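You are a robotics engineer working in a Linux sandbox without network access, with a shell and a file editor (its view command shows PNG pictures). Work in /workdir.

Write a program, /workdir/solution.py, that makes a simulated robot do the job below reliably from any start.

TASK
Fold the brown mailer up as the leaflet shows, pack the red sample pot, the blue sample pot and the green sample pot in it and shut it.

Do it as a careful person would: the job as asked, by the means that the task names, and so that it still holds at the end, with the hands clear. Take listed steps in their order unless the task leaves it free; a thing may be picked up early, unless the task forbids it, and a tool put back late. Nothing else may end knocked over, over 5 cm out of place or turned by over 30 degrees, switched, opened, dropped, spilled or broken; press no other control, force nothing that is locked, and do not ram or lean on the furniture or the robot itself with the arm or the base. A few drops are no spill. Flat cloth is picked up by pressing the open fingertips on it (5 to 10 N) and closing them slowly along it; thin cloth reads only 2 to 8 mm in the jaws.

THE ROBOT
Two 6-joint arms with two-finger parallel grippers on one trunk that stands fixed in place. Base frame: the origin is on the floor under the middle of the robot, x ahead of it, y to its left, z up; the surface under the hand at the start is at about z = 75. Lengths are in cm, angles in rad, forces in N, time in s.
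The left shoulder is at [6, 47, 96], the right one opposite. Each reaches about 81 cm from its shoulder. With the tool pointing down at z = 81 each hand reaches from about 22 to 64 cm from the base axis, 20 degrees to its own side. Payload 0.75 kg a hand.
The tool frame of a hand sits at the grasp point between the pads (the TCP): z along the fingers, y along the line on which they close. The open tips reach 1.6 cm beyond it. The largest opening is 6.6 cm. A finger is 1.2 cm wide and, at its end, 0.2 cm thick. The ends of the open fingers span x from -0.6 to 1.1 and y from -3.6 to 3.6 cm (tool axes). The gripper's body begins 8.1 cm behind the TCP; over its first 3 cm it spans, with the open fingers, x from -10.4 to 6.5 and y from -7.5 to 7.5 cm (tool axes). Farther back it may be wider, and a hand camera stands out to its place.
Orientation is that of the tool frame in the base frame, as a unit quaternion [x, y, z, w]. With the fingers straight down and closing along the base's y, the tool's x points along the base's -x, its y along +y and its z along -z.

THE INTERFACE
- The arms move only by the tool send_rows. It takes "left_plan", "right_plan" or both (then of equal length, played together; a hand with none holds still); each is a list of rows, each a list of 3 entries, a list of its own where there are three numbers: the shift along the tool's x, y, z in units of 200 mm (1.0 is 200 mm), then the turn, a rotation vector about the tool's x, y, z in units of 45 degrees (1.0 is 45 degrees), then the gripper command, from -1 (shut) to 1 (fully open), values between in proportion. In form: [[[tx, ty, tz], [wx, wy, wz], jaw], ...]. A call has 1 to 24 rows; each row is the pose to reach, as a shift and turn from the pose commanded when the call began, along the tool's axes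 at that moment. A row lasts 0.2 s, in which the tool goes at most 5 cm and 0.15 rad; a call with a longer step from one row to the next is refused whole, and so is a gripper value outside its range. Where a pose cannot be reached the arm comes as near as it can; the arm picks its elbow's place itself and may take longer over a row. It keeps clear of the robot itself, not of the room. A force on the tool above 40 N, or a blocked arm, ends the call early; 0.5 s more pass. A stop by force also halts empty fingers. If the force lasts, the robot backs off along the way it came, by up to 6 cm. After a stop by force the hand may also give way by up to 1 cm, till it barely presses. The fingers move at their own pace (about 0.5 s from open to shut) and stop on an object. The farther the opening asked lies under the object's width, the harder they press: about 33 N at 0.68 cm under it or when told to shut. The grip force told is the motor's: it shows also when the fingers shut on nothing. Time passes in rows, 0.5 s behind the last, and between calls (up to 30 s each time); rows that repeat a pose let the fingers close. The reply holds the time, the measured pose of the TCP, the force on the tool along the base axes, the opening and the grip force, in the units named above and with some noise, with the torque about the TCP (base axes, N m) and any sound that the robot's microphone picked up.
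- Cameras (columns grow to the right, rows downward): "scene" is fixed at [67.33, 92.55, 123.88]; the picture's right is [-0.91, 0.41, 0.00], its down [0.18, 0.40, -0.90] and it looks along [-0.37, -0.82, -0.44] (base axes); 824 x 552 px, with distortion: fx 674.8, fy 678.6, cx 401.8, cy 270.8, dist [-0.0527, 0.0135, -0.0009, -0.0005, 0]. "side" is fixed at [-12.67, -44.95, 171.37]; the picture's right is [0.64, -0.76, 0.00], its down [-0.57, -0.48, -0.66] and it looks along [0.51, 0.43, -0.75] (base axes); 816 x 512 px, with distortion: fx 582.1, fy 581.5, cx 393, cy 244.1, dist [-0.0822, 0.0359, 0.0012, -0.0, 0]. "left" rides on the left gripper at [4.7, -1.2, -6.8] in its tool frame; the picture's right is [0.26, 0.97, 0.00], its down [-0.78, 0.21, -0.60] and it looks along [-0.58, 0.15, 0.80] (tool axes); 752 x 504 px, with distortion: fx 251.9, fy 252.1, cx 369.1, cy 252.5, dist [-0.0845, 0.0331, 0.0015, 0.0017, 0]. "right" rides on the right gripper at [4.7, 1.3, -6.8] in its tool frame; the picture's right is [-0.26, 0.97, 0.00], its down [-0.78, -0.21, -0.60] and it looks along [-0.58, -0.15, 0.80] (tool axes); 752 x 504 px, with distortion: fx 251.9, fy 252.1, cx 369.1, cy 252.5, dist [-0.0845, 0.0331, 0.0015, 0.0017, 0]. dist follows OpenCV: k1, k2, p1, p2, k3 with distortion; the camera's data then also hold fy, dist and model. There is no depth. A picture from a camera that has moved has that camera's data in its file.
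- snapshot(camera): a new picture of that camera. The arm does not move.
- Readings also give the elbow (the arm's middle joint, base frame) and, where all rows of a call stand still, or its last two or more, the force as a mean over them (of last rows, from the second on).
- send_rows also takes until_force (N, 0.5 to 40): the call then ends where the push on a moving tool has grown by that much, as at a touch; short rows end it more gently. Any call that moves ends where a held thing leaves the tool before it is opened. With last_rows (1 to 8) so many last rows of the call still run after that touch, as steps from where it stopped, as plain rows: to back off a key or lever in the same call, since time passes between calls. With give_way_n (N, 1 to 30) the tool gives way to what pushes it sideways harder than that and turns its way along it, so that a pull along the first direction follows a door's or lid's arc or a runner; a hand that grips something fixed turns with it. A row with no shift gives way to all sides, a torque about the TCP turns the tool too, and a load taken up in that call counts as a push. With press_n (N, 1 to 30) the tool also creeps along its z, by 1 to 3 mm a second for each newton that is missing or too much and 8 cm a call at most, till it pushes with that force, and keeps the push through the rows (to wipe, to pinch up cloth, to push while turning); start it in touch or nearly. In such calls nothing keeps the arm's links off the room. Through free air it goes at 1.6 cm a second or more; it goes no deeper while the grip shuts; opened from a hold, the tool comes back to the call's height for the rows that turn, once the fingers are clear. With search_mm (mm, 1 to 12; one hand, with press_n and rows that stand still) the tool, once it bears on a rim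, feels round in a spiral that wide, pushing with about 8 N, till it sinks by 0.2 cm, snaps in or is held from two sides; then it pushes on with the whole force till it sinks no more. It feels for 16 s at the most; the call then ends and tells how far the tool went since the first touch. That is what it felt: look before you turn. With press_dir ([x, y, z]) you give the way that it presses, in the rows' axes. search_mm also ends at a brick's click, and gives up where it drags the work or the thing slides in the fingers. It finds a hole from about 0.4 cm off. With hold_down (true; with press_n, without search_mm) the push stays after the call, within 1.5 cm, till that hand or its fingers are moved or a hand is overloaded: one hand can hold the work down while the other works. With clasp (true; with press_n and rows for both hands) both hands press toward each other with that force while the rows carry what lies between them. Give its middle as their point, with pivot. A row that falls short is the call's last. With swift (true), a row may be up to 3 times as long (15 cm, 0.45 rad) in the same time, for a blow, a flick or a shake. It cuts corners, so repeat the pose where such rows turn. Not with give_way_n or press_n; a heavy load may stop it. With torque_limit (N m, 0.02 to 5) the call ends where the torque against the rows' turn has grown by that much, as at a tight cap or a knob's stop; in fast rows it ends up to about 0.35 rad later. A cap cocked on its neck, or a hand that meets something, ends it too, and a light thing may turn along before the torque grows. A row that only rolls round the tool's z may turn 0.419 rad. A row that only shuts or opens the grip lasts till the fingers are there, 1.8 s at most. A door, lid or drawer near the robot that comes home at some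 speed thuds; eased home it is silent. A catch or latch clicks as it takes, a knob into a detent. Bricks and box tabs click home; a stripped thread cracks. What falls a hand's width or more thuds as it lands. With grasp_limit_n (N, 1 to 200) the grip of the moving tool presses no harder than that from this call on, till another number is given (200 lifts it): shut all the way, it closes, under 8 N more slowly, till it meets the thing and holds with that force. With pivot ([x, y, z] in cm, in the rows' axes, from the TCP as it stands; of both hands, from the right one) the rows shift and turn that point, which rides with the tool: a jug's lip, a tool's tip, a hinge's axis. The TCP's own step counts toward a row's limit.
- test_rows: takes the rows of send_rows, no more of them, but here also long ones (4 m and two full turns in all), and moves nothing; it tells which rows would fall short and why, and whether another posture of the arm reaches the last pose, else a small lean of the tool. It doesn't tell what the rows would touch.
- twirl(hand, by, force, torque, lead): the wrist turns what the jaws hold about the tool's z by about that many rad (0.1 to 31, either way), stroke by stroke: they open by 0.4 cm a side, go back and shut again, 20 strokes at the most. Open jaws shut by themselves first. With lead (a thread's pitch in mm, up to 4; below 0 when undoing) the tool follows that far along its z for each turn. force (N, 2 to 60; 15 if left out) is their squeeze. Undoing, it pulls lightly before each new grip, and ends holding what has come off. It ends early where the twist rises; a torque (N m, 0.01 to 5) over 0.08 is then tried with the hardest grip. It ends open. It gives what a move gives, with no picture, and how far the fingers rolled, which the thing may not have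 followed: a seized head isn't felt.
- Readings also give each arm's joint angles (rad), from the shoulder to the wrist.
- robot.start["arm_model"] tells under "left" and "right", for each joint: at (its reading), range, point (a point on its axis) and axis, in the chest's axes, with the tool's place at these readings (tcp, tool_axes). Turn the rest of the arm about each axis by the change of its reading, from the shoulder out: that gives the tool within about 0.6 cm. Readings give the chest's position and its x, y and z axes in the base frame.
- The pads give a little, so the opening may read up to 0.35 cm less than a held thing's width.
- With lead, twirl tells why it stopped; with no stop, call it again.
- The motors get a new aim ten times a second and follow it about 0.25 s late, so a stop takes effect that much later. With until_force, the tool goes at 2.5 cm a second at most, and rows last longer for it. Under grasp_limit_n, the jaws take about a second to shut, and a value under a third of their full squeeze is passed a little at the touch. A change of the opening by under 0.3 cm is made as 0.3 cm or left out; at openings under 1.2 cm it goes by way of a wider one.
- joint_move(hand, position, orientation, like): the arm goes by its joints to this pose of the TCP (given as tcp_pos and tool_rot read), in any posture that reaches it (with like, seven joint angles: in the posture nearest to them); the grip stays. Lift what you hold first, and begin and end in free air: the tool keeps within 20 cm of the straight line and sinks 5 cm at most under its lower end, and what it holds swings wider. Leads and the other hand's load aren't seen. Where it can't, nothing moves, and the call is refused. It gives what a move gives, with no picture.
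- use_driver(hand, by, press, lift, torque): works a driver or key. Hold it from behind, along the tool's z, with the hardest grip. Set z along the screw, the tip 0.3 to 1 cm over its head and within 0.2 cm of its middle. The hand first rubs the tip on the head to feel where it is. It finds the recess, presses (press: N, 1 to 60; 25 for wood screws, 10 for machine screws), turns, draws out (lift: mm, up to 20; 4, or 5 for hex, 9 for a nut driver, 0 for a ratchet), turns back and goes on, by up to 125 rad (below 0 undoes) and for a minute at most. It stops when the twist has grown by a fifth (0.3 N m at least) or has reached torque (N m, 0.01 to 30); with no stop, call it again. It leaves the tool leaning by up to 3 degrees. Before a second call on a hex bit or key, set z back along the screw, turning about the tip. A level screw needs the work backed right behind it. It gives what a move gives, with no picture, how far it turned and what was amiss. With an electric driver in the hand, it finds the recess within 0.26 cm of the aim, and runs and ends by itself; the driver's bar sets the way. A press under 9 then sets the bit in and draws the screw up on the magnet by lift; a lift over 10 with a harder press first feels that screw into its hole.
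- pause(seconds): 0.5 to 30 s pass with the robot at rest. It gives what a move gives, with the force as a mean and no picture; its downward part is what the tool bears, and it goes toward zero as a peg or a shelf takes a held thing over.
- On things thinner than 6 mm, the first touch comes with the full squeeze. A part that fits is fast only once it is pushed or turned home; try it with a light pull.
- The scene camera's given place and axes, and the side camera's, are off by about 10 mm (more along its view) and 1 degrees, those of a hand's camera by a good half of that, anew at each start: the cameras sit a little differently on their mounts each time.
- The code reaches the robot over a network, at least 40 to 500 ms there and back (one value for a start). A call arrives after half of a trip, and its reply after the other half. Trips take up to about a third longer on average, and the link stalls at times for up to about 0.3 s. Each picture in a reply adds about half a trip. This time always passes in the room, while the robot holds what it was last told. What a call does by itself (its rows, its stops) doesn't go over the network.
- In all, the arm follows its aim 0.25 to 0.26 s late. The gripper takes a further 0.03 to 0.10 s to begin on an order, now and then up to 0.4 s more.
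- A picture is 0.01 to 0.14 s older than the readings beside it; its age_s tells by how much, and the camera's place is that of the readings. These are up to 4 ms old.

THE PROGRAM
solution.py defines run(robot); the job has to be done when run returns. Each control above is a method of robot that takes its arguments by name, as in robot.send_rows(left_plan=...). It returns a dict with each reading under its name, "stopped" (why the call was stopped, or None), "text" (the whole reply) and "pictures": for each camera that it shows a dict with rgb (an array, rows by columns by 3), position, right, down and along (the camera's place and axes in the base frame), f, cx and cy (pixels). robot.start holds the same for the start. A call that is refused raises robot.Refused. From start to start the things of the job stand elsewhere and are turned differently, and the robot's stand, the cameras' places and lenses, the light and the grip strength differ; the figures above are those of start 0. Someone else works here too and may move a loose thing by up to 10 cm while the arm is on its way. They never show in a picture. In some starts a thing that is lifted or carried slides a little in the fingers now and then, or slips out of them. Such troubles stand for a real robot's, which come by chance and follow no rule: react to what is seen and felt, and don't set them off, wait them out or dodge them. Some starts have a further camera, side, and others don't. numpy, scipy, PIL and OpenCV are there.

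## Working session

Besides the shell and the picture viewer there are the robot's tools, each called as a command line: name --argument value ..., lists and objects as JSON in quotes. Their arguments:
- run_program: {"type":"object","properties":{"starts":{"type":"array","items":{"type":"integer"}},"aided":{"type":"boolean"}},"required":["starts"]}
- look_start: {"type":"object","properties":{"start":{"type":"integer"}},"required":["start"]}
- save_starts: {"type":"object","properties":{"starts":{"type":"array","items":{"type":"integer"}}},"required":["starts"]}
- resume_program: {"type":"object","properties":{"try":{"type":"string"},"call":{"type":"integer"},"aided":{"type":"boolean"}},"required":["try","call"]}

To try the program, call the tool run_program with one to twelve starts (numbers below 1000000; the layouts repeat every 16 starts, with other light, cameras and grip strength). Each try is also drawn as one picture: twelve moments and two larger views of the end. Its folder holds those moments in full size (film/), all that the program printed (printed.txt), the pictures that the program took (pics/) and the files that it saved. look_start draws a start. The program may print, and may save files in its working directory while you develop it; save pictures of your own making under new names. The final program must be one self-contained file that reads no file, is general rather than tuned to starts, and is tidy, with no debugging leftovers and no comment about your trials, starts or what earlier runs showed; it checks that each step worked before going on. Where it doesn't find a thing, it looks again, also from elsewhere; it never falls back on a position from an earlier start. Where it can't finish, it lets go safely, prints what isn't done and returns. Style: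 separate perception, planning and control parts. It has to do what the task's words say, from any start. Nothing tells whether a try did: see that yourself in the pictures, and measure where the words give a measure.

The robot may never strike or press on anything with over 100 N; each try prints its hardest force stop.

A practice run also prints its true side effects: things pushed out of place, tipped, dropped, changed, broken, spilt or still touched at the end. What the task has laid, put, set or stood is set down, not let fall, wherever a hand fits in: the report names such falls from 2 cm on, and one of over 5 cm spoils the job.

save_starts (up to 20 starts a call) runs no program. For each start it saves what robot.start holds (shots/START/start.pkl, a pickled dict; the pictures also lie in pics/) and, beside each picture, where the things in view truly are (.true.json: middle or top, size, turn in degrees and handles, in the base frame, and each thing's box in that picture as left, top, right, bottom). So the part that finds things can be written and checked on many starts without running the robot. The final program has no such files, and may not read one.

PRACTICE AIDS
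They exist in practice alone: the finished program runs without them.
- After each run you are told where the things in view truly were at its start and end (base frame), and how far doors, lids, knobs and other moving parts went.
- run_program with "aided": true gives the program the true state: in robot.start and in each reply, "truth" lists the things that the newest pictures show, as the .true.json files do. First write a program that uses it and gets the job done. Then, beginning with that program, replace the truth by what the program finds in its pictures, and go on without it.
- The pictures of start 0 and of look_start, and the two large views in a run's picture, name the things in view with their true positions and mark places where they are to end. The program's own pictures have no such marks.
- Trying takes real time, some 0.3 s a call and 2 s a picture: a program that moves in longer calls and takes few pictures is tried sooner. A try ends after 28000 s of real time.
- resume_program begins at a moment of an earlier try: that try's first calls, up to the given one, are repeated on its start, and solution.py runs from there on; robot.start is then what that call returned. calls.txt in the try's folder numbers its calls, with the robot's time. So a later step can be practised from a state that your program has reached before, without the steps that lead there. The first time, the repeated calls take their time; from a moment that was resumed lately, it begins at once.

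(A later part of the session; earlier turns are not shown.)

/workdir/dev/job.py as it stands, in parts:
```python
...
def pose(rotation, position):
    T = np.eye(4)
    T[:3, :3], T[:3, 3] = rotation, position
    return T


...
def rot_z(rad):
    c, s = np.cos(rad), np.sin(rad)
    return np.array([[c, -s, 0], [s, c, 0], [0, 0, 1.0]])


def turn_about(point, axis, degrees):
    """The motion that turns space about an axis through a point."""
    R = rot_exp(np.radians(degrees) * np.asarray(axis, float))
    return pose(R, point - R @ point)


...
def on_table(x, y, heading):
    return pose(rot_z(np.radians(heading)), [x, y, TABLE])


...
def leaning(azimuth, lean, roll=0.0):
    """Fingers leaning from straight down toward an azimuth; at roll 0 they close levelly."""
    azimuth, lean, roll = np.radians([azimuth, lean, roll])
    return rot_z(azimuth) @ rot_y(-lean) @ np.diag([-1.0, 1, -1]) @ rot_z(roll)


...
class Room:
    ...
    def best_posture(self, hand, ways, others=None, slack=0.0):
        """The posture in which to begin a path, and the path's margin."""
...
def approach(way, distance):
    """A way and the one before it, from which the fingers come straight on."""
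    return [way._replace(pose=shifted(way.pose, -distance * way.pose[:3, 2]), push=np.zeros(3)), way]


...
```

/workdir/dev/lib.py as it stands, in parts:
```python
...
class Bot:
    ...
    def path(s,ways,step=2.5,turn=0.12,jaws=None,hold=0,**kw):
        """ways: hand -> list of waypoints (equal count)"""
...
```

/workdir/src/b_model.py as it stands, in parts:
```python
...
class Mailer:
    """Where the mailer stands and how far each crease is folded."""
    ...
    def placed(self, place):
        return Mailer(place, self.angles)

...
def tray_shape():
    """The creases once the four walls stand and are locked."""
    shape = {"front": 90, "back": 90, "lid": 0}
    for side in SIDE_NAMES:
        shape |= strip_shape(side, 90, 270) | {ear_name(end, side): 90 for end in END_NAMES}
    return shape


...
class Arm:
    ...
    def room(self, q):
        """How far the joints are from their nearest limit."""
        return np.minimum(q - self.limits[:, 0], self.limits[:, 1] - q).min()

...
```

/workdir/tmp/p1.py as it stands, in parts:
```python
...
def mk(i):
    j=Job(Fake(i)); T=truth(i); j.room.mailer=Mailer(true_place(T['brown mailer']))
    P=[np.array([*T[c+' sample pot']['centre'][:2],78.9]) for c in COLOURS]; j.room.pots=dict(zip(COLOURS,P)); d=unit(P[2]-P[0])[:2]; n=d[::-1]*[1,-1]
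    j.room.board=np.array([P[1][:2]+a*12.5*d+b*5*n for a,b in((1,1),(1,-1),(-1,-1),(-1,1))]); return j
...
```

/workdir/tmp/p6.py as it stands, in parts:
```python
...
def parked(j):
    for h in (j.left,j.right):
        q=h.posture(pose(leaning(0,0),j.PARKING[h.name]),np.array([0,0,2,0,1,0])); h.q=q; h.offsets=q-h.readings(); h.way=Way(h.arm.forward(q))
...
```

```bash
cd /workdir && cat src/e_move.py && cat solution.py && cat dev/harness.py
```

```text
# ======================================================================================
# Control
# ======================================================================================

class Refusal(Trouble):
    """The robot did not take an order."""


class Link:
    """The robot, with its newest readings."""

    def __init__(self, robot):
        self.robot, self.reply = robot, robot.start

    def call(self, control, **arguments):
        try:
            self.reply = getattr(self.robot, control)(**arguments)
        except self.robot.Refused as refusal:
            raise Refusal(f"{control} was refused: {refusal}") from refusal
        return self.reply

    def wait(self, seconds):
        self.call("pause", seconds=seconds)

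    def view(self, camera):
        return View(self.robot.snapshot(camera=camera)["pictures"][camera])


class Hand:
    """Leads one soft arm along true tip poses, making up for its joints' offsets, sag, friction and give."""
    STIFFNESS = np.array([43, 265, 227, 10, 37, 10.4]) * 100
    PLAY = np.array([2.5, 16, 6.5, 2.5, 3, 2.5]) * 1e-3
    SAG = np.array([0, -0.021, -0.007, 0, 0, 0])

    def __init__(self, link, name):
        self.link, self.name, self.arm = link, name, Arm(link.reply, name)
        self.offsets, self.bias, self.drift = np.zeros(6), np.zeros(6), np.zeros(6)
        self.mount = inverse(self.tip()) @ View(link.reply["pictures"][name]).camera
        self.way = Way(self.tip(), self.width())
        self.restart()

    def read(self, key):
        return self.link.reply[f"{self.name}_{key}"]

    def readings(self):
        return np.array(self.read("joint angles"))[JOINTS]

    def joints(self):
        return self.readings() + self.offsets

    def tip(self):
        return self.arm.forward(self.joints())

    def width(self):
        return self.read("grip_width")

    def balls(self):
        return self.arm.balls(self.joints(), self.width())

    def within_limits(self, q):
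        return self.arm.room(q - self.offsets)

    def posture(self, T, near):
        options = [q for q in self.arm.postures(T) if self.within_limits(q) > 0.02]
        return min(options, key=lambda q: np.abs(q - near).sum(), default=None)

    def restart(self):
        """Takes the measured pose as the commanded one, as the robot does after a stop."""
        self.q = self.loaded = self.joints()
        self.motors, self.way = self.readings(), Way(self.tip(), self.way.width)

    def calibrate(self, offsets):
        change, self.offsets = offsets - self.offsets, offsets
        self.q, self.loaded = self.q + change, self.loaded + change
        self.way = self.way._replace(pose=self.arm.forward(self.q))

    def aim(self, way):
        """Advances to a way; gives the motor angles that bring the tip there with its push."""
        q = self.posture(way.pose, self.q)
        if q is None or np.abs(q - self.q).max() > 0.7:
            raise Trouble(f"the {self.name} arm cannot follow its path")
        T, points, axes = self.arm.chain(q)
        loaded = q + np.cross(axes, T[:3, 3] - points) @ way.push / self.STIFFNESS
        self.drift = np.clip(self.drift + (loaded - self.loaded) / 0.002, -1, 1)
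        self.q, self.loaded, self.way = q, loaded, way
        return loaded - self.offsets + self.bias + self.PLAY * self.drift

    def tool(self, motors):
        return self.arm.forward(motors) @ inverse(TIP)

    def targets(self, ways):
        """Advances along the ways; gives the motor angles and the opening for each."""
        state = (self.q, self.loaded, self.way, self.drift)
        try:
            return [(self.aim(way), way.width) for way in ways]
        except Trouble:
            self.q, self.loaded, self.way, self.drift = state
            raise

    def row(self, motors, width):
        step = inverse(self.tool(self.motors)) @ self.tool(motors)
        return [(step[:3, 3] / 20).tolist(), (rot_log(step[:3, :3]) / (np.pi / 4)).tolist(),
                float(np.clip(2 * width / OPEN - 1, -1, 1))]

    def follow(self, ways, step=1.5, turn=0.09, rest=1):
        play({self: subdivide(self.way, ways, step, turn)}, rest)

    def change(self, rest=1, **changes):
        self.follow([self.way._replace(**changes)], rest=rest)

    def shift(self, shift, step=1.5, **changes):
        self.follow([self.way._replace(pose=shifted(self.way.pose, shift), **changes)], step)

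    def jump(self, q):
        """Goes to a posture by the joints; where the robot finds no way, by rows along the joints' line."""
        drift = np.sign(q - self.q)
        motors = np.clip(q - self.offsets + self.SAG + self.PLAY * drift, *(self.arm.limits + [0.02, -0.02]).T)
        T = self.tool(motors)
        try:
            self.link.call("joint_move", hand=self.name, position=T[:3, 3].tolist(),
                           orientation=Rotation.from_matrix(T[:3, :3]).as_quat().tolist(),
                           like=np.insert(motors, 2, 0.0).tolist())
            self.q, self.loaded, self.motors, self.way = q, q, motors, Way(self.arm.forward(q), self.way.width)
            self.bias, self.drift = self.SAG.copy(), drift
        except Refusal:
            line = np.linspace(self.q, q, int(np.abs(q - self.q).max() / 0.08) + 2)[1:]
            self.bias = self.SAG.copy()
            play({self: [Way(self.arm.forward(p), self.way.width) for p in line]}, rest=2)
        if self.link.reply["stopped"] or np.abs(self.joints() - q).max() > 0.15:
            self.restart()
            raise Trouble(f"the {self.name} arm did not get to its posture")

    def error(self):
        return self.way.pose[:3, 3] - self.tip()[:3, 3]

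    def trim(self):
        """Learns, in free air, how far the joints rest from their aims."""
        self.bias = self.bias + self.q - self.joints()

    def settle(self, tolerance=0.12):
        """Brings the tip onto its aim, in free air."""
        for _ in range(3):
            if np.linalg.norm(self.error()) < tolerance:
                break
            miss = self.q - self.joints()
            self.drift = np.where(np.abs(miss) > 0.002, 0.8 * np.sign(miss), self.drift)
            self.trim()
            self.change(rest=2)

    def felt(self):
        """The force that the tip gives, from how far the joints are held off their motors."""
        T, points, axes = self.arm.chain(self.joints())
        torques = self.STIFFNESS * (self.motors - self.readings() - self.PLAY * self.drift - self.bias)
        trust = 1 / (0.7 * self.STIFFNESS * self.PLAY + 4)
        return np.linalg.lstsq(np.cross(axes, T[:3, 3] - points) * trust[:, None], torques * trust, rcond=None)[0]

    def touch_down(self, drop, force):
        """Sinks by about drop till the tips meet something, then presses with this force."""
        self.trim()
        self.shift(-UP * (drop + 0.3), step=0.3)
        for _ in range(4):
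            if self.error()[2] < -0.25:
                return self.shift(-UP * self.error()[2], push=-UP * force)
            self.shift(-UP * 0.35)
        raise Trouble(f"the {self.name} hand found nothing to press on")

    def let_up(self):
        """Takes pressing fingertips off without dragging the work."""
        self.follow([Way(self.tip(), self.way.width, self.way.push)])
        self.change(push=np.zeros(3))
        self.shift(5 * UP)

    def grip(self):
        """Shuts the fingers; gives the thickness between them."""
        self.change(width=0.0, rest=4)
        return self.width()


def play(paths, rest=1):
    """Leads one hand or both through equally many ways, about one a row."""
    targets = {hand: hand.targets(ways + ways[-1:] * rest) for hand, ways in paths.items()}
    rows, last = [], {hand: hand.motors for hand in paths}
    for station in zip(*targets.values()):
        station = dict(zip(paths, station))
        steps = [apart(hand.tool(last[hand]), hand.tool(station[hand][0])) for hand in paths]
        count = int(np.max(np.divide(steps, (4.5, 0.135)))) + 1
        rows += [{hand: (last[hand] + (motors - last[hand]) * (i + 1) / count, width)
                  for hand, (motors, width) in station.items()} for i in range(count)]
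        last = {hand: motors for hand, (motors, _) in station.items()}
    for i in range(0, len(rows), 24):
        call = rows[i:i + 24]
        reply = next(iter(paths)).link.call(
            "send_rows", **{f"{hand.name}_plan": [hand.row(*row[hand]) for row in call] for hand in paths})
        for hand, (motors, _) in call[-1].items():
            hand.motors = motors
        if reply["stopped"] or "now the measured one" in reply["text"] or "out of reach" in reply["text"]:
            for hand, (_, width) in call[-1].items():
                hand.way = hand.way._replace(width=width)
                hand.restart()
            raise Trouble(f"a move was stopped: {reply['stopped'] or 'out of reach'}")
import sys; sys.path.insert(0,'/workdir/dev')
from harness import *
S=['j.calibrate(); j.find_pots(); j.park(R)','j.raise_wall(1)','j.raise_wall(-1)']
for s in (-1,1): S+=[f'j.tip_up({s}); hs(j.holder)',f'j.fold_ear(1,{s}); j.fold_ear(-1,{s}); j.look_from({s}); hs(j.holder)',f'j.raise_strip({s}); j.look_from({s},{{part_name({s},"outer"):15,part_name({s},"top"):15}})',f'j.set_level({s})',f'G["verbose"]=True; j.roll_strip({s}); G["verbose"]=False; snap("scene"); j.look_from({s})']
def run(robot):
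    go(robot,S,keep=True)
"""runs stages of the job with logging; saves a state after each for resuming"""
import sys,traceback
sys.path.insert(0,'/workdir/dev')
from dv import *
import job
TRUE={'front':'front wall','back':'back wall','lid':'lid','tuck':'tuck flap'}
for w in HANDS: TRUE.update({w+' back ear':w+' back ear',w+' front ear':w+' front ear',w+' wing':w+' lid wing',w+' outer':w+' outer wall',w+' top':w+' wall top',w+' inner':w+' inner wall'})
def short(k): return ''.join(x[0] for x in k.split()) if ' ' in k else k
def angs(A): return ' '.join(f'{short(k)}={v:.0f}' for k,v in A.items() if abs(v)>1.4)
class Spy:
    def __init__(s,robot): s.r=robot; s.start=robot.start; s.Refused=robot.Refused; s.n=0; s.truth={}; s.t=0
    def __getattr__(s,name):
        def f(**kw):
            try: r=getattr(s.r,name)(**kw)
            except s.Refused as e:
                print('  REFUSED',name,str(e)[:80],*( [kw['hand'],G['job'].hands[kw['hand']].readings(),np.array(kw['like'])[JOINTS],'other',G['job'].room.other(G['job'].hands[kw['hand']]).readings()] if name=='joint_move' else [])); raise
            s.n+=1; s.t=r.get('time_s',s.t)
            for t in r.get('truth') or []: s.truth[t['name'].replace('brown mailer ','')]=t
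            if name!='snapshot':
                extra=[l for l in r['text'].split('\n') if l and not l.startswith(('left_','right_','chest','time_s','left joints','right joints','stopped','stops so far'))]
                if extra or r['stopped']: print(f'  [{s.n}] {name}',r['stopped'],[e[:150] for e in extra])
            return r
        return f
G=dict(pic=0,verbose=False)
def tru():
    s=G['spy']; t=s.truth.get('brown mailer')
    if not t: return ''
    return f"TRUE {t['centre'][:2]} {t['yaw']+90} tilt{t['tilt']} "+angs({k:s.truth[v]['now'] for k,v in TRUE.items() if v in s.truth and 'now' in s.truth[v]})
def save(v,m,cam=None,tag=''):
    G['pic']+=1; cv2.imwrite(f"o{G['pic']:03d}.jpg",cv2.putText(draw(v,m,cam),f"{G['pic']} {tag}",(5,20),0,0.7,(255,255,0),2)[...,::-1])
def say(hand,tag=''):
    j=G['job']; M=j.mailer.place; R=M[:3,:3].T
    print(f"  [{G['spy'].n}] {tag} {hand.name[0]} tip",apply(inverse(M),hand.tip()[:3,3]).round(1),'err',(R@hand.error()).round(1),'felt',(R@hand.felt()).round(0),'w',hand.width())
def snap(*cams):
    j=G['job']
    for c in cams:
        v=j.view(j.hands[c]) if c in HANDS else j.link.view(c); save(v,j.mailer,tag=c)
    print('  ',tru())
def wrap(owner,name,after):
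    f=getattr(owner,name)
    def g(*a,**k):
        r=f(*a,**k); after(r,*a,**k); return r
    setattr(owner,name,g)
def after_fit(f,views,guess,*a,**k):
    if k.get('camera_slack') is LOOSE_CAMERA:
        if f.match<=0.96 or f.edges<=110: print(f'  poor shot {f.match:.2f} {f.edges}'); save(views[0],f.mailer,f.cameras[0],'shot')
        return
    for v,c in zip(views,f.cameras): save(v,f.mailer,c)
    pickle.dump((views,guess,a,k),open(f"fit{G['pic']:03d}.pkl",'wb')) if G.get('keep') else None
    print(f"  [{G['spy'].n}] fit#{G['pic']} m={f.match:.2f} e={f.edges}",xyh(f.mailer.place).round(1),angs(f.mailer.angles),'|',tru())
def instrument():
    wrap(job,'fit_mailer',after_fit)
    wrap(job,'fit_offsets',lambda r,*a: print('  offsets',*[np.degrees(o).round(1) for o in r[0].values()],xyh(r[1]),'misfit %.1f'%r[2].max(),'|',tru()))
    wrap(job.Room,'choose_place',lambda r,*a: print('  place',xyh(r[0])))
    wrap(job.Hand,'follow',lambda r,h,*a,**k: say(h,sys._getframe(2).f_code.co_name[:9]) if G['verbose'] else None)
    wrap(job.Hand,'grip',lambda r,h: say(h,'grip'))
def go(robot,stages,state=None,verbose=False,keep=False):
    sys.stdout=open('log.txt','w',buffering=1); spy=G['spy']=Spy(robot); G['verbose']=verbose; G['keep']=keep; instrument()
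    if state:
        j,spy.n,spy.truth=pickle.load(open(state,'rb')); j.link.robot=spy; j.link.reply=robot.start
    else: j=Job(spy)
    G['job']=j
    for i,st in enumerate(stages):
        t0=time.process_time()
        try: exec(st,dict(globals(),j=j,L=j.left,R=j.right)) if isinstance(st,str) else st(j)
        except Exception as e:
            tb=traceback.extract_tb(e.__traceback__); print('FAILED',st,repr(e),[f'{t.name}:{t.lineno}' for t in tb[2:]])
            j.link.robot=None; pickle.dump((j,spy.n,spy.truth),open('fail.pkl','wb')); j.link.robot=spy
            try: snap('scene')
            except Exception: pass
            return
        j.link.wait(0.5); j.link.robot=None; rep=j.link.reply; pickle.dump((j,spy.n,spy.truth),open(f's{spy.n}.pkl','wb')); j.link.robot=spy
        print(f'== {st if isinstance(st,str) else st.__name__} done: call {spy.n} t={spy.t:.0f} cpu={time.process_time()-t0:.0f}')
def tilt(T): return np.degrees(np.arcsin([T[2,0],T[2,1]])).round(1)
def hs(h): print('   hand rot err',np.degrees(G['job'].mailer.place[:3,:3].T@difference(h.way.pose,h.tip())[3:]).round(1),'fit tilt',tilt(G['job'].mailer.place),'z %.1f'%G['job'].mailer.place[2,3],'w',h.width(),h.read('grip_force'))
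wrap(job.Link,'view',lambda r,l,c: print('   scene:',tru()) if c=='scene' and sys._getframe(2).f_code.co_name=='swing_wall' else None)
```

```bash
cd /workdir && sed -n 1,330p src/f_job.py
```

```text
# ======================================================================================
# The job
# ======================================================================================

class Job:
    PARKING = {"left": (27, 46, 99), "right": (27, -20, 101)}

    def __init__(self, robot):
        self.link = Link(robot)
        self.hands = {name: Hand(self.link, name) for name in HANDS}
        self.left, self.right = self.hands.values()
        self.room, self.holder, self.shapes = Room(self.hands), None, [{}]

    @property
    def mailer(self):
        return self.room.mailer

    def hand_on(self, side):
        return self.hands[SIDE_NAMES[side]]

    def steps(self):
        steps = [("find the mailer", self.calibrate), ("find the pots", self.find_pots)]
        steps += [(f"raise the {wall} wall", partial(self.raise_wall, end)) for end, wall in END_NAMES.items()]
        for side in (-1, 1):
            steps += [(f"fold the {ear_name(end, side)} in", partial(self.fold_ear, end, side)) for end in END_NAMES]
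            steps += [(f"fold and lock the {SIDE_NAMES[side]} wall", partial(self.lock_side, side))]
        steps += [(f"pack the {colour} pot", partial(self.pack, colour)) for colour in COLOURS]
        return steps + [("fold the tuck flap and the wings", self.fold_flaps), ("shut the lid", self.shut)]

    def attempt(self, step, tries=4):
        """Does a step, and after a trouble clears the hands, looks anew and tries again."""
        for count in range(tries):
            try:
                if count and self.room.board is not None:
                    self.look(self.left)
                    self.find_pots()
                step()
                return True
            except Trouble as trouble:
                print(f"Trouble: {trouble}.")
                self.clear_hands()
        return False

    # ---- getting about

    def travel(self, hand, q, width=OPEN):
        if abs(hand.way.width - width) > 0.05:
            hand.change(width=width, rest=2)
        for posture in self.room.route(hand, q, width):
            for leg in straight_legs(hand.arm, hand.q, posture):
                hand.jump(leg)

    def begin(self, hand, *paths):
        """Brings the hand to the start of the first of these paths for which there is room; gives that path."""
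        others, best = self.room.other(hand).balls(), (None, -0.2, None)
        for ways in paths:
            q, margin = self.room.best_posture(hand, ways, others)
            if margin > best[1]:
                best = (q, margin + 0.3, ways)
            if margin > 0.6:
                break
        q, _, ways = best
        if q is None:
            raise Trouble(f"the {hand.name} arm has no room for its path")
        self.travel(hand, q, ways[0].width)
        hand.trim()
        return ways

    def reach(self, hand, *paths):
        """Brings the hand exactly to the second way of one of these paths; gives the rest of that path."""
        ways = self.begin(hand, *paths)
        hand.follow(ways[1:2], step=1.0)
        hand.settle()
        return ways[2:]

    def park(self, hand):
        q = hand.posture(pose(leaning(0, 0), self.PARKING[hand.name]), np.array([0, 0, 2, 0, 1, 0]))
        if np.abs(q - hand.q).max() > 0.05:
            self.travel(hand, q)

    def let_go(self, hand, distance=6.0):
        """Eases off, opens the fingers and draws them straight back."""
        hand.follow([Way(hand.tip(), hand.way.width)])
        hand.change(width=max(min(hand.width() + 3.3, OPEN), hand.way.width), rest=3)
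        if hand is self.holder:
            self.holder = None
        hand.shift(-distance * hand.way.pose[:3, 2])

    def clear_hands(self):
        """Sets the mailer down, lets go of it and takes both hands away, as far as that can be done."""
        if self.mailer is None:
            return
        for hand in sorted(self.hands.values(), key=lambda hand: hand is self.holder):
            if hand is self.holder:
                with suppress(Trouble):
                    self.carry(on_table(*spot_of(self.mailer.place)))
            if self.room.free_gap(hand, hand.width())(hand.joints()) < 1.5:
                try:
                    self.let_go(hand)
                except Trouble:
                    with suppress(Trouble):
                        hand.shift(6 * UP)
        self.holder, self.room.mailer = None, self.mailer.placed(on_table(*spot_of(self.mailer.place)))
        for hand in self.hands.values():
            with suppress(Trouble):
                self.park(hand)

    # ---- finding things

    def view(self, hand):
        view = self.link.view(hand.name)
        view.camera = hand.tip() @ hand.mount
        return view.hide(self.room.blinds(hand, hand.balls()))

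    def view_from(self, hand, points, azimuths, leans, distances, attempt=0):
        """A picture of the points from the nearest fit viewpoint, or from a later one on a new attempt."""
        options = self.room.viewpoints(hand, points, azimuths, leans, distances, 32)
        if not options:
            raise Trouble(f"the {hand.name} hand finds no viewpoint")
        options.sort(key=lambda q: np.abs(q - hand.q).sum())
        self.travel(hand, options[min(8 * attempt, len(options) - 1)])
        self.link.wait(0.5)
        return self.view(hand)

    def find_blank(self):
        """Finds the flat blank roughly, in any camera."""
        for camera in ("scene", *HANDS, "scene"):
            view = self.link.view(camera).hide(np.vstack([hand.balls()[FINGER_BALLS:] for hand in self.hands.values()
                                                          if hand.name != camera]))
            guess = search_mailer(view, Mailer(on_table(38, 15, 0)), span=28, turn=180, step=2.0)
            fit = fit_mailer([view], guess, camera_slack=sigmas_of(1, 2))
            if fit.match > 0.85 and fit.edges > 80:
                self.room.mailer = fit.mailer
                return
        raise Trouble("the mailer is not in sight")

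    def calibrate(self):
        """Finds the cameras' mounts and the joints' offsets, with the flat blank as a target."""
        self.find_blank()
        for hand in self.hands.values():
            mount = find_mount(self.view(hand), hand.mount, hand.width())
            self.park(hand)
            mount = find_mount(self.view(hand), hand.mount, hand.width()) if mount is None else mount
            if mount is None:
                raise Trouble(f"the {hand.name} camera does not show its fingers")
            hand.mount = mount
        shots = [shot for hand in (self.right, self.left) for shot in self.shoot_blank(hand)]
        offsets, place, misfits = fit_offsets({n: h.arm for n, h in self.hands.items()}, shots, self.mailer.place)
        if misfits.max() > 2.5:
            raise Trouble("the pictures of the blank do not agree")
        for name, hand in self.hands.items():
            hand.calibrate(offsets[name])
        self.room.mailer = Mailer(place)

    def shoot_blank(self, hand):
        target, shots = self.mailer.point(4, 0, 0), []
        azimuths = (-150, 50) if hand is self.left else (0, 130)
        options = self.room.viewpoints(hand, self.mailer.points()[::20], azimuths, (0, 50), (26, 34), 80)
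        for q in telling_postures(hand, options, target, 9):
            self.travel(hand, q)
            self.link.wait(0.5)
            camera = locate_camera(self.view(hand), self.mailer)
            if camera is not None:
                shots.append((hand.name, hand.readings(), camera @ inverse(hand.mount)))
            if len(shots) == 5:
                self.park(hand)
                return shots
        raise Trouble(f"the {hand.name} camera does not see the blank well")

    def spot_pot(self, view, colour, near, half):
        """Notes where a pot stands, if the picture shows it."""
        found = find_pot(view, colour, near, near[2], half)
        found = None if found is None else find_pot(view, colour, found, self.room.pot_top(found)[2], 4)
        if found is not None:
            self.room.pots[colour] = found
        return found is not None

    def find_pots(self):
        """Finds the pots that are not yet packed and the board that they stand on."""
        wanted = [colour for colour in COLOURS if not self.room.packed(colour)]
        if not wanted:
            return
        known = [self.room.pots[colour] for colour in wanted if colour in self.room.pots]
        target = np.mean(known, 0) if known else np.array([37.0, -12.0, TABLE + BOARD + POT_HEIGHT])
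        around, missing = at_height(14 * np.transpose(cos_sin(np.arange(0, 360, 15))), 0), set(wanted)
        for attempt in range(5):
            view = self.view_from(self.right, target + around, (-30, 110), (0, 15), (26, 34), attempt)
            seen = [colour for colour in wanted if self.spot_pot(view, colour, target, 28)]
            missing -= set(seen)
            if seen:
                target = np.mean([self.room.pots[colour] for colour in seen], 0)
                board = find_board(view, [self.room.pots[colour] for colour in seen])
                self.room.board = self.room.board if board is None else board
            if not missing and self.room.board is not None:
                for colour in seen:
                    self.spot_pot(view, colour, self.room.pots[colour], 4)
                return self.park(self.right)
        raise Trouble("the pots are not all in sight")

    def expect(self, *shapes):
        """Notes the shapes that the next look may find, the likeliest first."""
        self.shapes = list(shapes)

    def look(self, hand, azimuths=(-150, -30), leans=(10, 40)):
        """Measures where the mailer stands and how far the creases in question are folded."""
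        self.room.mailer, turn = self.mailer.folded(self.shapes[0]), heading_of(self.mailer.place)
        hinges = {"back": 5} | {name: 15 for shape in self.shapes for name in shape}
        for attempt in range(4):
            view = self.view_from(hand, self.mailer.points()[::20], np.add(azimuths, turn), leans, (27, 34), attempt)
            fit = recognise(view, [self.mailer.folded(shape) for shape in self.shapes], hinges,
                            HELD if self.holder else STANDING)
            if fit.match > 0.95 and fit.edges > 50:
                self.room.mailer, self.shapes = fit.mailer, [{}]
                return
        raise Trouble("the mailer does not look as it should")

    def look_from(self, side):
        self.look(self.hand_on(side), (-70 * side, -20 * side), (25, 55))

    # ---- the front and back walls

    def drag(self, goal):
        """Slides the mailer to a place under the left hand's open fingertips."""
        hand = self.left
        for _ in range(6):
            distance, angle = apart(self.mailer.place, goal)
            if distance < 1.0 and angle < 0.06:
                return
            places = self.room.slide_route(goal)
            press = max(drag_presses(hand.arm, blend(places[0], goal, 0.5)), key=lambda press: min(
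                self.room.best_posture(hand, [Way(place @ press) for place in places])[1],
                card_gap([Way(press)], self.mailer.angles), self.room.ENOUGH))
            path = [Way(place @ press) for place in places]
            self.begin(hand, [Way(shifted(path[0].pose, 4 * UP)), *path])
            hand.shift(-3 * UP)
            hand.touch_down(1.0, 18)
            sunk = UP * (hand.way.pose[2, 3] - path[0].pose[2, 3])
            hand.follow(dragging([shifted(way.pose, sunk) for way in path], 18))
            hand.shift(hand.error() * [1, 1, 0])
            hand.let_up()
            self.room.mailer = self.mailer.placed(goal)
            self.look(hand)
        raise Trouble("the mailer does not slide to its place")

    def pin(self, hold):
        ways = self.begin(self.right, placed(self.mailer.place, hold))
        self.right.follow([Way(shifted(ways[-1].pose, UP))])
        self.right.touch_down(1.0, 20)

    def lift_ear(self, end):
        """Lifts a flat left ear by its edge and holds it till it stays half up."""
        hand, outward, ear = self.left, self.mailer.direction(0, 1, 0), ear_name(end, 1)
        arc = placed(self.mailer.place, [ear_lift(end, angle) for angle in range(0, 96, 5)])
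        start = shifted(arc[0].pose, 0.8 * outward)
        self.begin(hand, [Way(shifted(start, 4 * UP)), *arc])
        self.expect({ear: 50}, {ear: 25}, {ear: 0})
        hand.follow([Way(shifted(start, UP))])
        hand.touch_down(1.0, 0.5)
        hand.shift(-0.9 * outward, step=0.1, push=arc[0].push - 0.3 * UP)
        met = hand.tip()[:3, 3] - arc[0].pose[:3, 3]
        arc = [way._replace(pose=shifted(way.pose, met)) for way in arc]
        hand.follow(arc, step=0.4)
        self.link.wait(6)
        hand.follow(eased(arc[15:9:-1]))
        hand.shift(2 * outward)
        hand.shift(6 * UP)
        self.look(hand)

    def swing_wall(self, end):
        hand, wall, ear, twin = self.left, END_NAMES[end], ear_name(end, 1), ear_name(end, -1)
        place, angles = self.mailer.place, (self.mailer.angles[wall], self.mailer.angles[ear])
        swing = self.reach(hand, placed(place, [ear_grasp(end, *angles, out=5, width=3), ear_grasp(end, *angles, width=3),
                                                *wall_swing(end, angles[0])]))
        self.expect({wall: 86, ear: 6, twin: -15}, *({wall: a, ear: e, twin: 0} for a in (0, 30, 60) for e in (10, 45)))
        if hand.grip() < 0.12:
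            raise Trouble(f"the fingers missed the {ear}")
        hand.follow(swing, step=1.0, turn=0.08)
        self.link.wait(25)
        hand.follow(placed(place, [*wall_swing(end, 80)[-2::-1], ear_grasp(end, 90, 30)]), step=1.0)
        self.link.wait(3)
        hand.follow(placed(place, [ear_grasp(end, 90, 15)]))
        hand.change(width=4, rest=3)
        hand.follow(placed(place, [ear_grasp(end, 90, 15, out=7, width=4)]))

    def raise_wall(self, end):
        """Folds the front or back wall up by its left ear, while the right hand pins the blank down."""
        wall, ear = END_NAMES[end], ear_name(end, 1)
        paths = [[ear_grasp(end, 0, 50, out=4.5, width=3), ear_grasp(end, 0, 50), *wall_swing(end, 0)],
                 [ear_lift(end, angle) for angle in (0, 45, 95)]]
        if self.mailer.angles[wall] < 70:
            goal, hold = self.room.choose_place((39, 19, 0) if end > 0 else (43, 19, -10), self.mailer.angles,
                                                Work(self.right, strip_holds(), self.left, paths))
            self.drag(goal)
            self.pin(hold)
            self.look(self.left)
            for _ in range(3):
                if self.mailer.angles[ear] + self.mailer.angles[wall] < 35:
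                    self.lift_ear(end)
            if self.mailer.angles[ear] + self.mailer.angles[wall] < 35:
                raise Trouble(f"the {ear} does not come up")
            self.swing_wall(end)
            self.right.let_up()
            self.park(self.right)
            self.look(self.left)
        if self.mailer.angles[wall] < 70:
            raise Trouble(f"the {wall} wall does not stay up")

    # ---- holding and carrying the mailer by its front wall

    def take_hold(self, hand, hold, goal):
        """Takes the front wall between the fingers, in a posture that serves at the goal too."""
        self.reach(hand, [*placed(self.mailer.place, hold), Way(goal @ hold[-1].pose, 0.0)])
        if not 0.1 < hand.grip() < 0.7:
            raise Trouble("the fingers missed the front wall")
        self.holder = hand

    def carry(self, goal):
        """Takes the held mailer to a place, just clear of the table."""
        hand = self.holder
        grip = inverse(self.mailer.place) @ hand.way.pose
        grip[:3, :3] = fingers_along(grip[:3, 2] * [0, 1, 1], grip[:3, 1] * [1, 0, 0])
        places = [shifted(place, 0.7 * UP) for place in (self.mailer.place, *self.room.slide_route(goal), goal)]
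        hand.follow([Way(place @ grip, 0.0) for place in places], step=1.2, turn=0.06)
        hand.settle(0.2)
        hand.shift(-0.8 * UP, step=0.3)
        self.room.mailer = self.mailer.placed(goal)
        if hand.width() < 0.1:
            self.holder = None
            raise Trouble("the mailer slipped out of the fingers")
```

```bash
cd /workdir && sed -n 330,600p src/f_job.py; cat tmp/p6.py; cat tmp/p1.py; cat dev/dv.py
```

```text
    def move_to(self, spot, side):
        """Sets the mailer down at a spot, with the hand that holds it or else the one on this side."""
        if not self.holder:
            self.take_hold(self.hand_on(side), wall_hold(side, 0.8, 40, 180), spot)
        self.carry(spot)
        self.let_go(self.holder)

    def hold_at(self, side, hold, goal, bent):
        """Has the other hand hold the mailer at a place for work on this side."""
        hand, worker = self.hand_on(-side), self.hand_on(side)
        if self.holder or self.room.best_posture(hand, placed(self.mailer.place, hold))[1] < 0.3:
            self.move_to(on_table(*spot_of(goal)), side)
            self.room.mailer = self.mailer.folded(lying_flat(self.mailer.angles))
        self.park(worker)
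        self.take_hold(hand, hold, goal)
        for _ in range(3):
            self.carry(goal)
            self.room.mailer = self.mailer.folded(bent)
            self.look_from(side)
            distance, angle = apart(self.mailer.place, goal)
            if distance < 1.0 and angle < 0.08:
                return
        raise Trouble("the mailer does not follow the hand that holds it")

    # ---- the side walls

    def tip_up(self, side):
        """Raises this side of the mailer off the table, so that the hand there gets at its ears and under its strip."""
        if self.holder is self.hand_on(-side) and self.mailer.direction(0, side, 0)[2] > 0.12:
            return
        shape, (tilt, bent) = self.mailer.angles, tipping(side, self.mailer.angles)
        paths = [placed(Mailer(np.eye(4), shape).carrying(wall, {wall: 90}), ear_fold(end, side))
                 for end, wall in END_NAMES.items()]
        work = Work(self.hand_on(-side), balanced_holds(-side, tilt), self.hand_on(side), [*paths, strip_raise(side)])
        place, hold = self.room.choose_place((37, 17, 0), shape | bent, work, tilt)
        self.hold_at(side, placed(tilt, hold[:-1]), place, bent)

    def pinch_flap(self, hand, ways):
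        """Pushes a flap over and pinches it flat against its panel."""
        hand.follow(ways, step=0.4)
        hand.follow([Way(ways[-1].pose, 0.0)], rest=4)
        print('   pinch', hand.width(), hand.read("grip_force"))
        if hand.width() < 0.1:
            raise Trouble("the fingers missed a flap")

    @staticmethod
    def leave_flap(hand, ways):
        hand.follow(eased(ways[-1:]), rest=2)
        hand.follow(eased(ways[-2:-5:-1]), step=0.5)
        hand.shift(-5 * hand.way.pose[:3, 2])

    def fold_ear(self, end, side):
        hand, wall = self.hand_on(side), END_NAMES[end]
        self.tip_up(side)
        upright = self.mailer.carrying(wall, {wall: 90})
        ways = self.reach(hand, *(placed(upright, ear_fold(end, side, lean)) for lean in (63, 58, 68, 52)))
        self.room.mailer = self.mailer.folded({ear_name(end, side): 90})
        self.pinch_flap(hand, ways)
        self.leave_flap(hand, ways)

    def raise_strip(self, side):
        hand = self.hand_on(side)
        self.tip_up(side)
        ways = self.reach(hand, *(placed(self.mailer.place, strip_raise(side, lean)) for lean in (70, 66, 74)))
        self.expect(*(strip_shape(side, *angles) for angles in ((53, 80), (25, 35), (0, 0))))
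        hand.follow(ways, step=1.0)
        self.link.wait(10)
        hand.follow(eased(ways[-2:2:-1]), step=1.0)
        hand.shift(self.mailer.direction(0, 4 * side, 1))
        self.look_from(side)

    def set_level(self, side):
        shape = self.mailer.angles | lying_flat(self.mailer.angles)
        work = Work(self.hand_on(-side), aside_holds(-side), self.hand_on(side), [strip_roll(side)])
        place, hold = self.room.choose_place((36, 17, 15) if side < 0 else (38, 16, 0), shape, work)
        self.hold_at(side, hold, place, {})

    def roll_strip(self, side):
        hand = self.hand_on(side)
        ways = self.reach(hand, placed(self.mailer.place, strip_roll(side)))
        self.expect(*(strip_shape(side, *angles) for angles in ((90, 270), (70, 190), (60, 130), (53, 80))))
        hand.follow(ways, step=0.5)
        hand.change(width=0.0, push=np.zeros(3), rest=4)
        print('   pinch', hand.width(), hand.read("grip_force"))
        self.let_go(hand)
        self.look_from(side)

    def lock_side(self, side):
        """Folds the outer wall up and rolls the inner wall over the ears into its slots."""
        if self.mailer.angles[part_name(side, "outer")] < 35:
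            self.raise_strip(side)
        if self.mailer.angles[part_name(side, "outer")] < 35:
            raise Trouble(f"the {SIDE_NAMES[side]} wall does not stay up")
        if not self.mailer.locked(side):
            self.set_level(side)
            self.roll_strip(side)
        if not self.mailer.locked(side):
            raise Trouble(f"the {SIDE_NAMES[side]} wall did not lock")
        self.room.mailer = self.mailer.folded(strip_shape(side, 90, 270))

    # ---- the pots

    def make_room(self):
        """Leaves the tray standing free where the hands have room to pack and shut it."""
        unheld = [[Way(shifted(pot_release(colour), rise * UP), POT_OPENING) for rise in (8, 0)] for colour in COLOURS]
        work = Work(self.right, [wing_fold(-1)], self.left, [tuck_roll(0), wing_fold(1)],
                    [*unheld, shutting(tray_shape() | {"tuck": 72}, 0)])
        place, _ = self.room.choose_place((39, 17, 5), self.mailer.angles, work)
        if self.holder or max(apart(place, self.mailer.place)) > 0.03:
            inside = {colour: apply(inverse(self.mailer.place), self.room.pots.pop(colour))
                      for colour in COLOURS if self.room.packed(colour)}
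            self.move_to(place, 1)
            self.park(self.right)
            self.look(self.left)
            self.room.pots |= {colour: self.mailer.point(*pot) for colour, pot in inside.items()}

    def take_pot(self, hand, colour, ways):
        """Looks at the pot from just above it and takes it; False if it stands elsewhere by now."""
        planned = self.room.pots[colour]
        self.travel(hand, self.room.without(colour).best_posture(hand, ways)[0], POT_OPENING)
        hand.trim()
        hand.settle()
        if not self.spot_pot(self.view(hand), colour, planned, 14):
            raise Trouble(f"the {colour} pot is not where it was")
        moved = self.room.pots[colour] - planned
        if np.linalg.norm(moved) > 1.2:
            return False
        hand.follow([Way(shifted(way.pose, moved), way.width) for way in ways[:2]], step=1.0)
        hand.settle()
        if not 3.2 < hand.grip() < 4.2:
            raise Trouble(f"the fingers missed the {colour} pot")
        return True

    def put_pot(self, hand, colour, release, rise):
        """Carries the held pot over and sets it down; where that fails, puts it back."""
        trail = [hand.way.pose, shifted(hand.way.pose, rise * UP)]
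        del self.room.pots[colour]
        try:
            hand.follow([Way(trail[-1], 0.0)], step=1.0)
            route = self.room.pot_route(hand, release)
            hand.follow([Way(T, 0.0) for T in route], step=1.6, turn=0.08)
            trail += route
            if hand.width() < 3.2:
                raise Trouble(f"the {colour} pot slipped out of the fingers")
            hand.settle()
            if hand is self.left and not self.mailer_stays(hand):
                raise Trouble("the mailer has been moved")
            hand.follow([Way(shifted(release, UP), 0.0)], step=1.0)
            hand.settle()
        except Trouble:
            hand.follow([Way(T, 0.0) for T in trail[::-1]], step=1.2, turn=0.08)
            raise
        else:
            hand.shift(-1.15 * UP, step=0.25)
        finally:
            self.room.pots[colour] = self.room.pot_top(hand.tip()[:3, 3])
            hand.change(width=4.7, rest=3)
            hand.shift(7 * UP, step=1.0)

    def mailer_stays(self, hand):
        """Whether the mailer, seen past a held pot, is still where it was."""
        fit = fit_mailer([self.view(hand).hide(np.array([[*hand.tip()[:3, 3], 3.0]]))], self.mailer)
        return fit.match > 0.85 and apart(fit.mailer.place, self.mailer.place)[0] < 0.8

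    def pack(self, colour):
        """The left hand packs the pot; one that it cannot reach is first set nearer by the right hand."""
        self.make_room()
        for _ in range(5):
            if self.room.packed(colour):
                return
            hand, ways = self.room.choose_transfer(colour)
            self.park(self.room.other(hand))
            if self.take_pot(hand, colour, ways):
                self.put_pot(hand, colour, ways[-1].pose, 8.0 if hand is self.left else 1.8)
                if not self.spot_pot(self.view(hand), colour, self.room.pots[colour], 8):
                    raise Trouble(f"the {colour} pot is not where it was set down")
        raise Trouble(f"the {colour} pot does not get into the mailer")

    # ---- the lid

    def upright_lid(self):
        return self.mailer.carrying("lid", {"back": 90, "lid": 0})

    def roll_tuck(self):
        hand = self.left
        ways = self.reach(hand, *(placed(self.upright_lid(), tuck_roll(roll)) for roll in (0, 180)))
        if hand.grip() < 0.1:
            raise Trouble("the fingers missed the tuck flap")
        hand.follow(ways, step=1.0)
        self.link.wait(10)
        hand.follow(ways[-2:4:-1], step=1.0)
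        self.let_go(hand)
        self.room.mailer = self.mailer.folded({"tuck": 72})

    def fold_wing(self, side):
        """Pinches a wing against the lid and presses the mailer down by it; gives the way back."""
        hand = self.hand_on(side)
        ways = self.reach(hand, *(placed(self.upright_lid(), wing_fold(side, lean)) for lean in (72, 64, 80)))
        self.room.mailer = self.mailer.folded({part_name(side, "wing"): 100})
        self.pinch_flap(hand, ways)
        hand.change(push=-8 * UP)
        return ways

    def fold_flaps(self):
        """Folds the tuck flap and the wings; one hand always holds the lid for the other."""
        self.make_room()
        self.expect({"lid": 0})
        self.look(self.left)
        wings, angles = [part_name(side, "wing") for side in SIDE_NAMES], self.mailer.angles
        self.expect(*({"lid": 0, "tuck": tuck, wings[0]: left, wings[1]: right}
                      for tuck in (72, 0) for left in (100, 0) for right in (100, 0)))
        if angles[wings[1]] > 30:
            self.fold_wing(-1)
        else:
            self.reach(self.right, *(placed(self.upright_lid(), lid_hold(lean)) for lean in (75, 65)))
            if self.right.grip() < 0.1:
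                raise Trouble("the fingers missed the lid")
            self.right.change(push=-8 * UP)
        if angles["tuck"] < 55:
            self.roll_tuck()
        left_way = self.fold_wing(1)
        self.let_go(self.right, 9)
        right_way = self.fold_wing(-1)
        self.link.wait(10)
        self.leave_flap(self.left, left_way)
        self.leave_flap(self.right, right_way)
        self.park(self.right)
        self.look_from(1)
        if self.mailer.angles["tuck"] < 55 or min(self.mailer.angles[wing] for wing in wings) < 80:
            raise Trouble("the lid's flaps do not stay folded")

    def shut(self):
        hand, angles = self.left, self.mailer.angles
        ways = self.reach(hand, *(placed(self.mailer.place, shutting(angles, roll)) for roll in (0, 180)))
        self.expect(*({"back": 90, "lid": lid, "tuck": tuck} for lid, tuck in ((90, 90), (70, 95), (45, 72), (20, 72))))
        hand.follow(ways, step=0.5, turn=0.06)
        self.link.wait(25)
        hand.let_up()
        self.look_from(1)
        if self.mailer.angles["lid"] < 82:
            raise Trouble("the lid does not stay shut")
        self.park(hand)


def run(robot):
    job = Job(robot)
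    steps = job.steps()
    for index, (_, step) in enumerate(steps):
        if not job.attempt(step):
            print("Not done: " + "; ".join(name for name, _ in steps[index:]) + ".")
            return
    print("The mailer is folded, packed and shut.")
import sys; sys.path.insert(0,'/workdir/tmp')
from p1 import *
def parked(j):
    for h in (j.left,j.right):
        q=h.posture(pose(leaning(0,0),j.PARKING[h.name]),np.array([0,0,2,0,1,0])); h.q=q; h.offsets=q-h.readings(); h.way=Way(h.arm.forward(q))
for i in map(int,sys.argv[1:]):
    j=mk(i); parked(j); j.room.mailer=Mailer(on_table(38,16,0),tray_shape()); t0=time.time(); s=f'{i}'
    unheld = [[Way(shifted(pot_release(colour), rise * UP), POT_OPENING) for rise in (8, 0)] for colour in COLOURS]
    work = Work(j.right, [wing_fold(-1)], j.left, [tuck_roll(0), wing_fold(1)], [*unheld, shutting(tray_shape() | {"tuck": 72}, 0)])
    try:
        place,hold=j.room.choose_place((39,17,5),j.mailer.angles,work); j.room.mailer=j.mailer.placed(place)
        s+=f' {xyh(place)} m{j.room.work_margin(place,work,hold,0):.1f} {time.time()-t0:.0f}s'
        for c in COLOURS:
            while not j.room.packed(c):
                t0=time.time(); h,w=j.room.choose_transfer(c); R=j.room.without(c); q=R.best_posture(h,w)[0]
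                T=shifted(w[1].pose,(8 if h is j.left else 1.8)*UP); h.q=h.posture(T,q); h.way=Way(T); n=len(R.pot_route(h,w[-1].pose)); parked(j)
                j.room.pots[c]=j.room.pot_top(w[-1].pose[:3,3]); s+=f' {c[0]}:{h.name[0]}{n}'+(f'{w[-1].pose[:2,3]}' if h is j.right else '')+(f'({time.time()-t0:.0f}s)' if time.time()-t0>3 else '')
    except Trouble as e:
        s+=f' {e}'
        if 'room' in str(e):
            for p in work.holds: why(j.room,j.right,placed(j.mailer.place,p))
            for p in [*work.paths,tuck_roll(180),*work.unheld,shutting(tray_shape() | {"tuck": 72}, 180)]: print('-'); why(j.room,j.left,placed(j.mailer.place,p))
    print(s,flush=True)
import sys; sys.path.insert(0,'/workdir/dev')
from dv import *
class Fake:
    def __init__(s,i): s.start=start(i)
def mk(i):
    j=Job(Fake(i)); T=truth(i); j.room.mailer=Mailer(true_place(T['brown mailer']))
    P=[np.array([*T[c+' sample pot']['centre'][:2],78.9]) for c in COLOURS]; j.room.pots=dict(zip(COLOURS,P)); d=unit(P[2]-P[0])[:2]; n=d[::-1]*[1,-1]
    j.room.board=np.array([P[1][:2]+a*12.5*d+b*5*n for a,b in((1,1),(1,-1),(-1,-1),(-1,1))]); return j
if __name__=='__main__':
  for i in (0,1,2,4,6,8,10):
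    j=mk(i); s=f'{i}'
    for end in (1,-1):
        t0=time.time()
        paths = [[ear_grasp(end, 0, 50, out=4.5, width=3), *wall_swing(end, 50)], [ear_lift(end, a) for a in (0, 45, 95)]]
        try:
            goal,hold=j.room.choose_place((39, 19, 0) if end > 0 else (43, 19, -10), [j.mailer.angles],j.right, strip_holds(), j.left, paths)
            s+=f' {xyh(goal)} v{hold[0].pose[1,3]} {j.room.work_margin(goal,j.right,hold,j.left,paths,0):.1f} {time.time()-t0:.0f}s'; s+=f' n{len(j.room.slide_route(goal))}'
            j.room.mailer=Mailer(goal,{'back':88})
        except Trouble as e: s+=f' {e} {time.time()-t0:.0f}s'
    print(s)
"""development helpers"""
import sys,pickle,json,glob,time,os
sys.path.insert(0,'/workdir/dev')
from job import *
np.set_printoptions(precision=2,suppress=True,linewidth=170)
def start(i): return pickle.load(open(f'/workdir/shots/{i}/start.pkl','rb'))
def truth(i):
    T={}
    for f in glob.glob(f'/workdir/shots/{i}/pics/*.true.json'):
        for t in json.load(open(f))['things']: T[t['name']]=t
    return T
def true_place(t): return on_table(*t['centre'][:2],t['yaw']+90)
def xyh(M): return np.array([M[0,3],M[1,3],heading_of(M)])
def montage(ims,cols,width,path='/workdir/tmp/m.png'):
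    ims=[cv2.resize(np.clip(i,0,255).astype(np.uint8),(width,int(width*ims[0].shape[0]/ims[0].shape[1])),interpolation=cv2.INTER_AREA) for i in ims]
    while len(ims)%cols: ims.append(ims[0]*0)
    cv2.imwrite(path,np.vstack([np.hstack(ims[i:i+cols]) for i in range(0,len(ims),cols)])[...,::-1])
def draw(v,m,cam=None,wire=True):
    cam=v.camera if cam is None else cam
    im=np.ascontiguousarray(np.clip(v.rgb*min(2.5,150/v.white),0,255).astype(np.uint8))
    if wire:
        for n,p in PANELS.items():
            c=in_front(apply(inverse(cam)@m.frames[n],at_height(p.corners,0)))
            if len(c)>2: cv2.polylines(im,[np.round(v.project(c,np.eye(4))*8).astype(np.int32)],True,(0,200,255),1,cv2.LINE_AA,3)
    _,W,p,n=outline(v,m,cam); e,ok=card_edges(v,p,n,3)
    for q,o in zip(p,ok): cv2.circle(im,tuple((q*8).astype(int)),9,(0,255,0) if o else (255,0,0),-1,cv2.LINE_AA,3)
    return im
def near(ways,angles,lim=0.8,rmin=0.0):
    """closest panel per gripper part"""
    m=Mailer(np.eye(4),angles); trees={n:cKDTree(m.points([n])) for n in PANELS}; out=[]
    for i,w in enumerate(ways):
        b=gripper_balls(w.pose,w.width); k=np.arange(len(b)); parts={'f+':(GRIPPER[:,4]>0)&(b[:,3]>rmin),'f-':(GRIPPER[:,4]<0)&(b[:,3]>rmin),'rail':(k>=FINGER_BALLS)&(k<FINGER_BALLS+14),'cam':(k>=FINGER_BALLS+14)&(k<FINGER_BALLS+18),'dum':(k>=FINGER_BALLS+18)&(k<FINGER_BALLS+23),'wr':k>=FINGER_BALLS+23}
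        s=[f'{p}/{n}:{g:.1f}' for p,sel in parts.items() for n,t in trees.items() if (g:=(t.query(b[sel,:3])[0]-b[sel,3]).min()-0.15)<lim]
        if s: print(i,*s)
def why(room,hand,ways,others=None):
    """components of a path's margin, for each posture"""
    for q in hand.arm.postures(ways[0].pose):
        c=np.full(5,99.); q0=q; msg=''
        for i,way in enumerate([ways[0],*subdivide(ways[0],ways[1:],5.0,0.3)]):
            f=hand.posture(way.pose,q)
            if f is None or np.abs(f-q).max()>0.9: msg=f'breaks at {i}: {q} -> {hand.arm.postures(way.pose)}'; break
            q=f; b=hand.arm.balls(q,way.width)
            c=np.minimum(c,[15*hand.within_limits(q),7*abs(q[4])-0.5,room.fixed_gap(b,False),room.FAR-(b[:,0]+b[:,3]).max(),99 if others is None else room.ball_gap(b,others)])
        print('  ',hand.name,q0.round(1),'lim/sing/fixed/far/other',c.round(1),msg[:150])
```

```bash
cd /workdir && cat > tmp/p7.py <<'E'
import sys; sys.path.insert(0,'/workdir/tmp')
from p1 import *
from p6 import parked
j=mk(9); parked(j); j.room.pots={}; print(j.left.arm.limits.T, j.left.offsets)
j.left.offsets*=0; j.right.offsets*=0
def troll(roll,lean,az,end=135):
    crease = LID_FOOT + LID * UP
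    grasp = Way(pose(leaning(-90+az, lean, 0), crease + [0, 5.8, 2.9]), 4.0)
    grasp=grasp._replace(pose=grasp.pose@pose(rot_z(np.radians(roll)),[0,0,0]))
    return [*approach(grasp, 5), *(Way(turn_about(crease, [0, -1, 0], angle) @ grasp.pose, 0.0) for angle in range(0, end+1, 15))]
for spot in [(38,16,0),(36,16,0),(34,16,0),(36,16,15),(36,16,-15),(36,22,0),(40,20,15),(36,12,0)]:
    P=on_table(*spot); j.room.mailer=Mailer(P,tray_shape()); s=f'{spot} '
    for roll in (0,180):
        for lean in (60,72,80,90,100):
            s+=f' {j.room.best_posture(j.left,placed(P,troll(roll,lean,0)))[1]:5.1f}'
        s+=' |'
    print(s)
E
sed -i 's/^for i in map(int,sys.argv\[1:\]):/for i in map(int,sys.argv[1:]) if __name__=="__main__" else []:/' tmp/p6.py; python3 tmp/p7.py
```

```text
[[-3.05 -1.82  0.03 -3.05 -1.83 -3.05]
 [ 3.05  1.22  2.72  3.05  2.2   3.05]] [-0.82 -0.56  0.77 -0.   -0.22 -0.82]
(38, 16, 0)   -inf   2.0   3.4   3.6   1.5 |   3.8   5.9   7.5   9.0   6.4 |
(36, 16, 0)   -inf   1.7   3.2   3.6   1.4 |   2.8   4.8   6.3   8.5   6.4 |
(34, 16, 0)   -inf   1.4   3.0   3.6   1.4 |   1.8   3.7   5.2   7.3   6.4 |
(36, 16, 15)   -inf   0.5   2.3   4.0   2.3 |   0.3   1.5   2.6   4.4   5.1 |
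(36, 16, -15)   -inf   1.5   2.3   1.4  -inf |   4.9   6.7   7.6   6.9   5.3 |
(36, 22, 0)   -inf   1.2   2.4   2.1  -inf |   2.3   4.6   6.2   7.7   5.8 |
(40, 20, 15)   -inf   1.4   3.3   4.5   2.1 |   1.5   3.1   4.5   6.5   6.4 |
(36, 12, 0)   -inf   2.3   3.9   4.6   2.2 |   3.5   5.3   6.8   8.9   6.4 |
```

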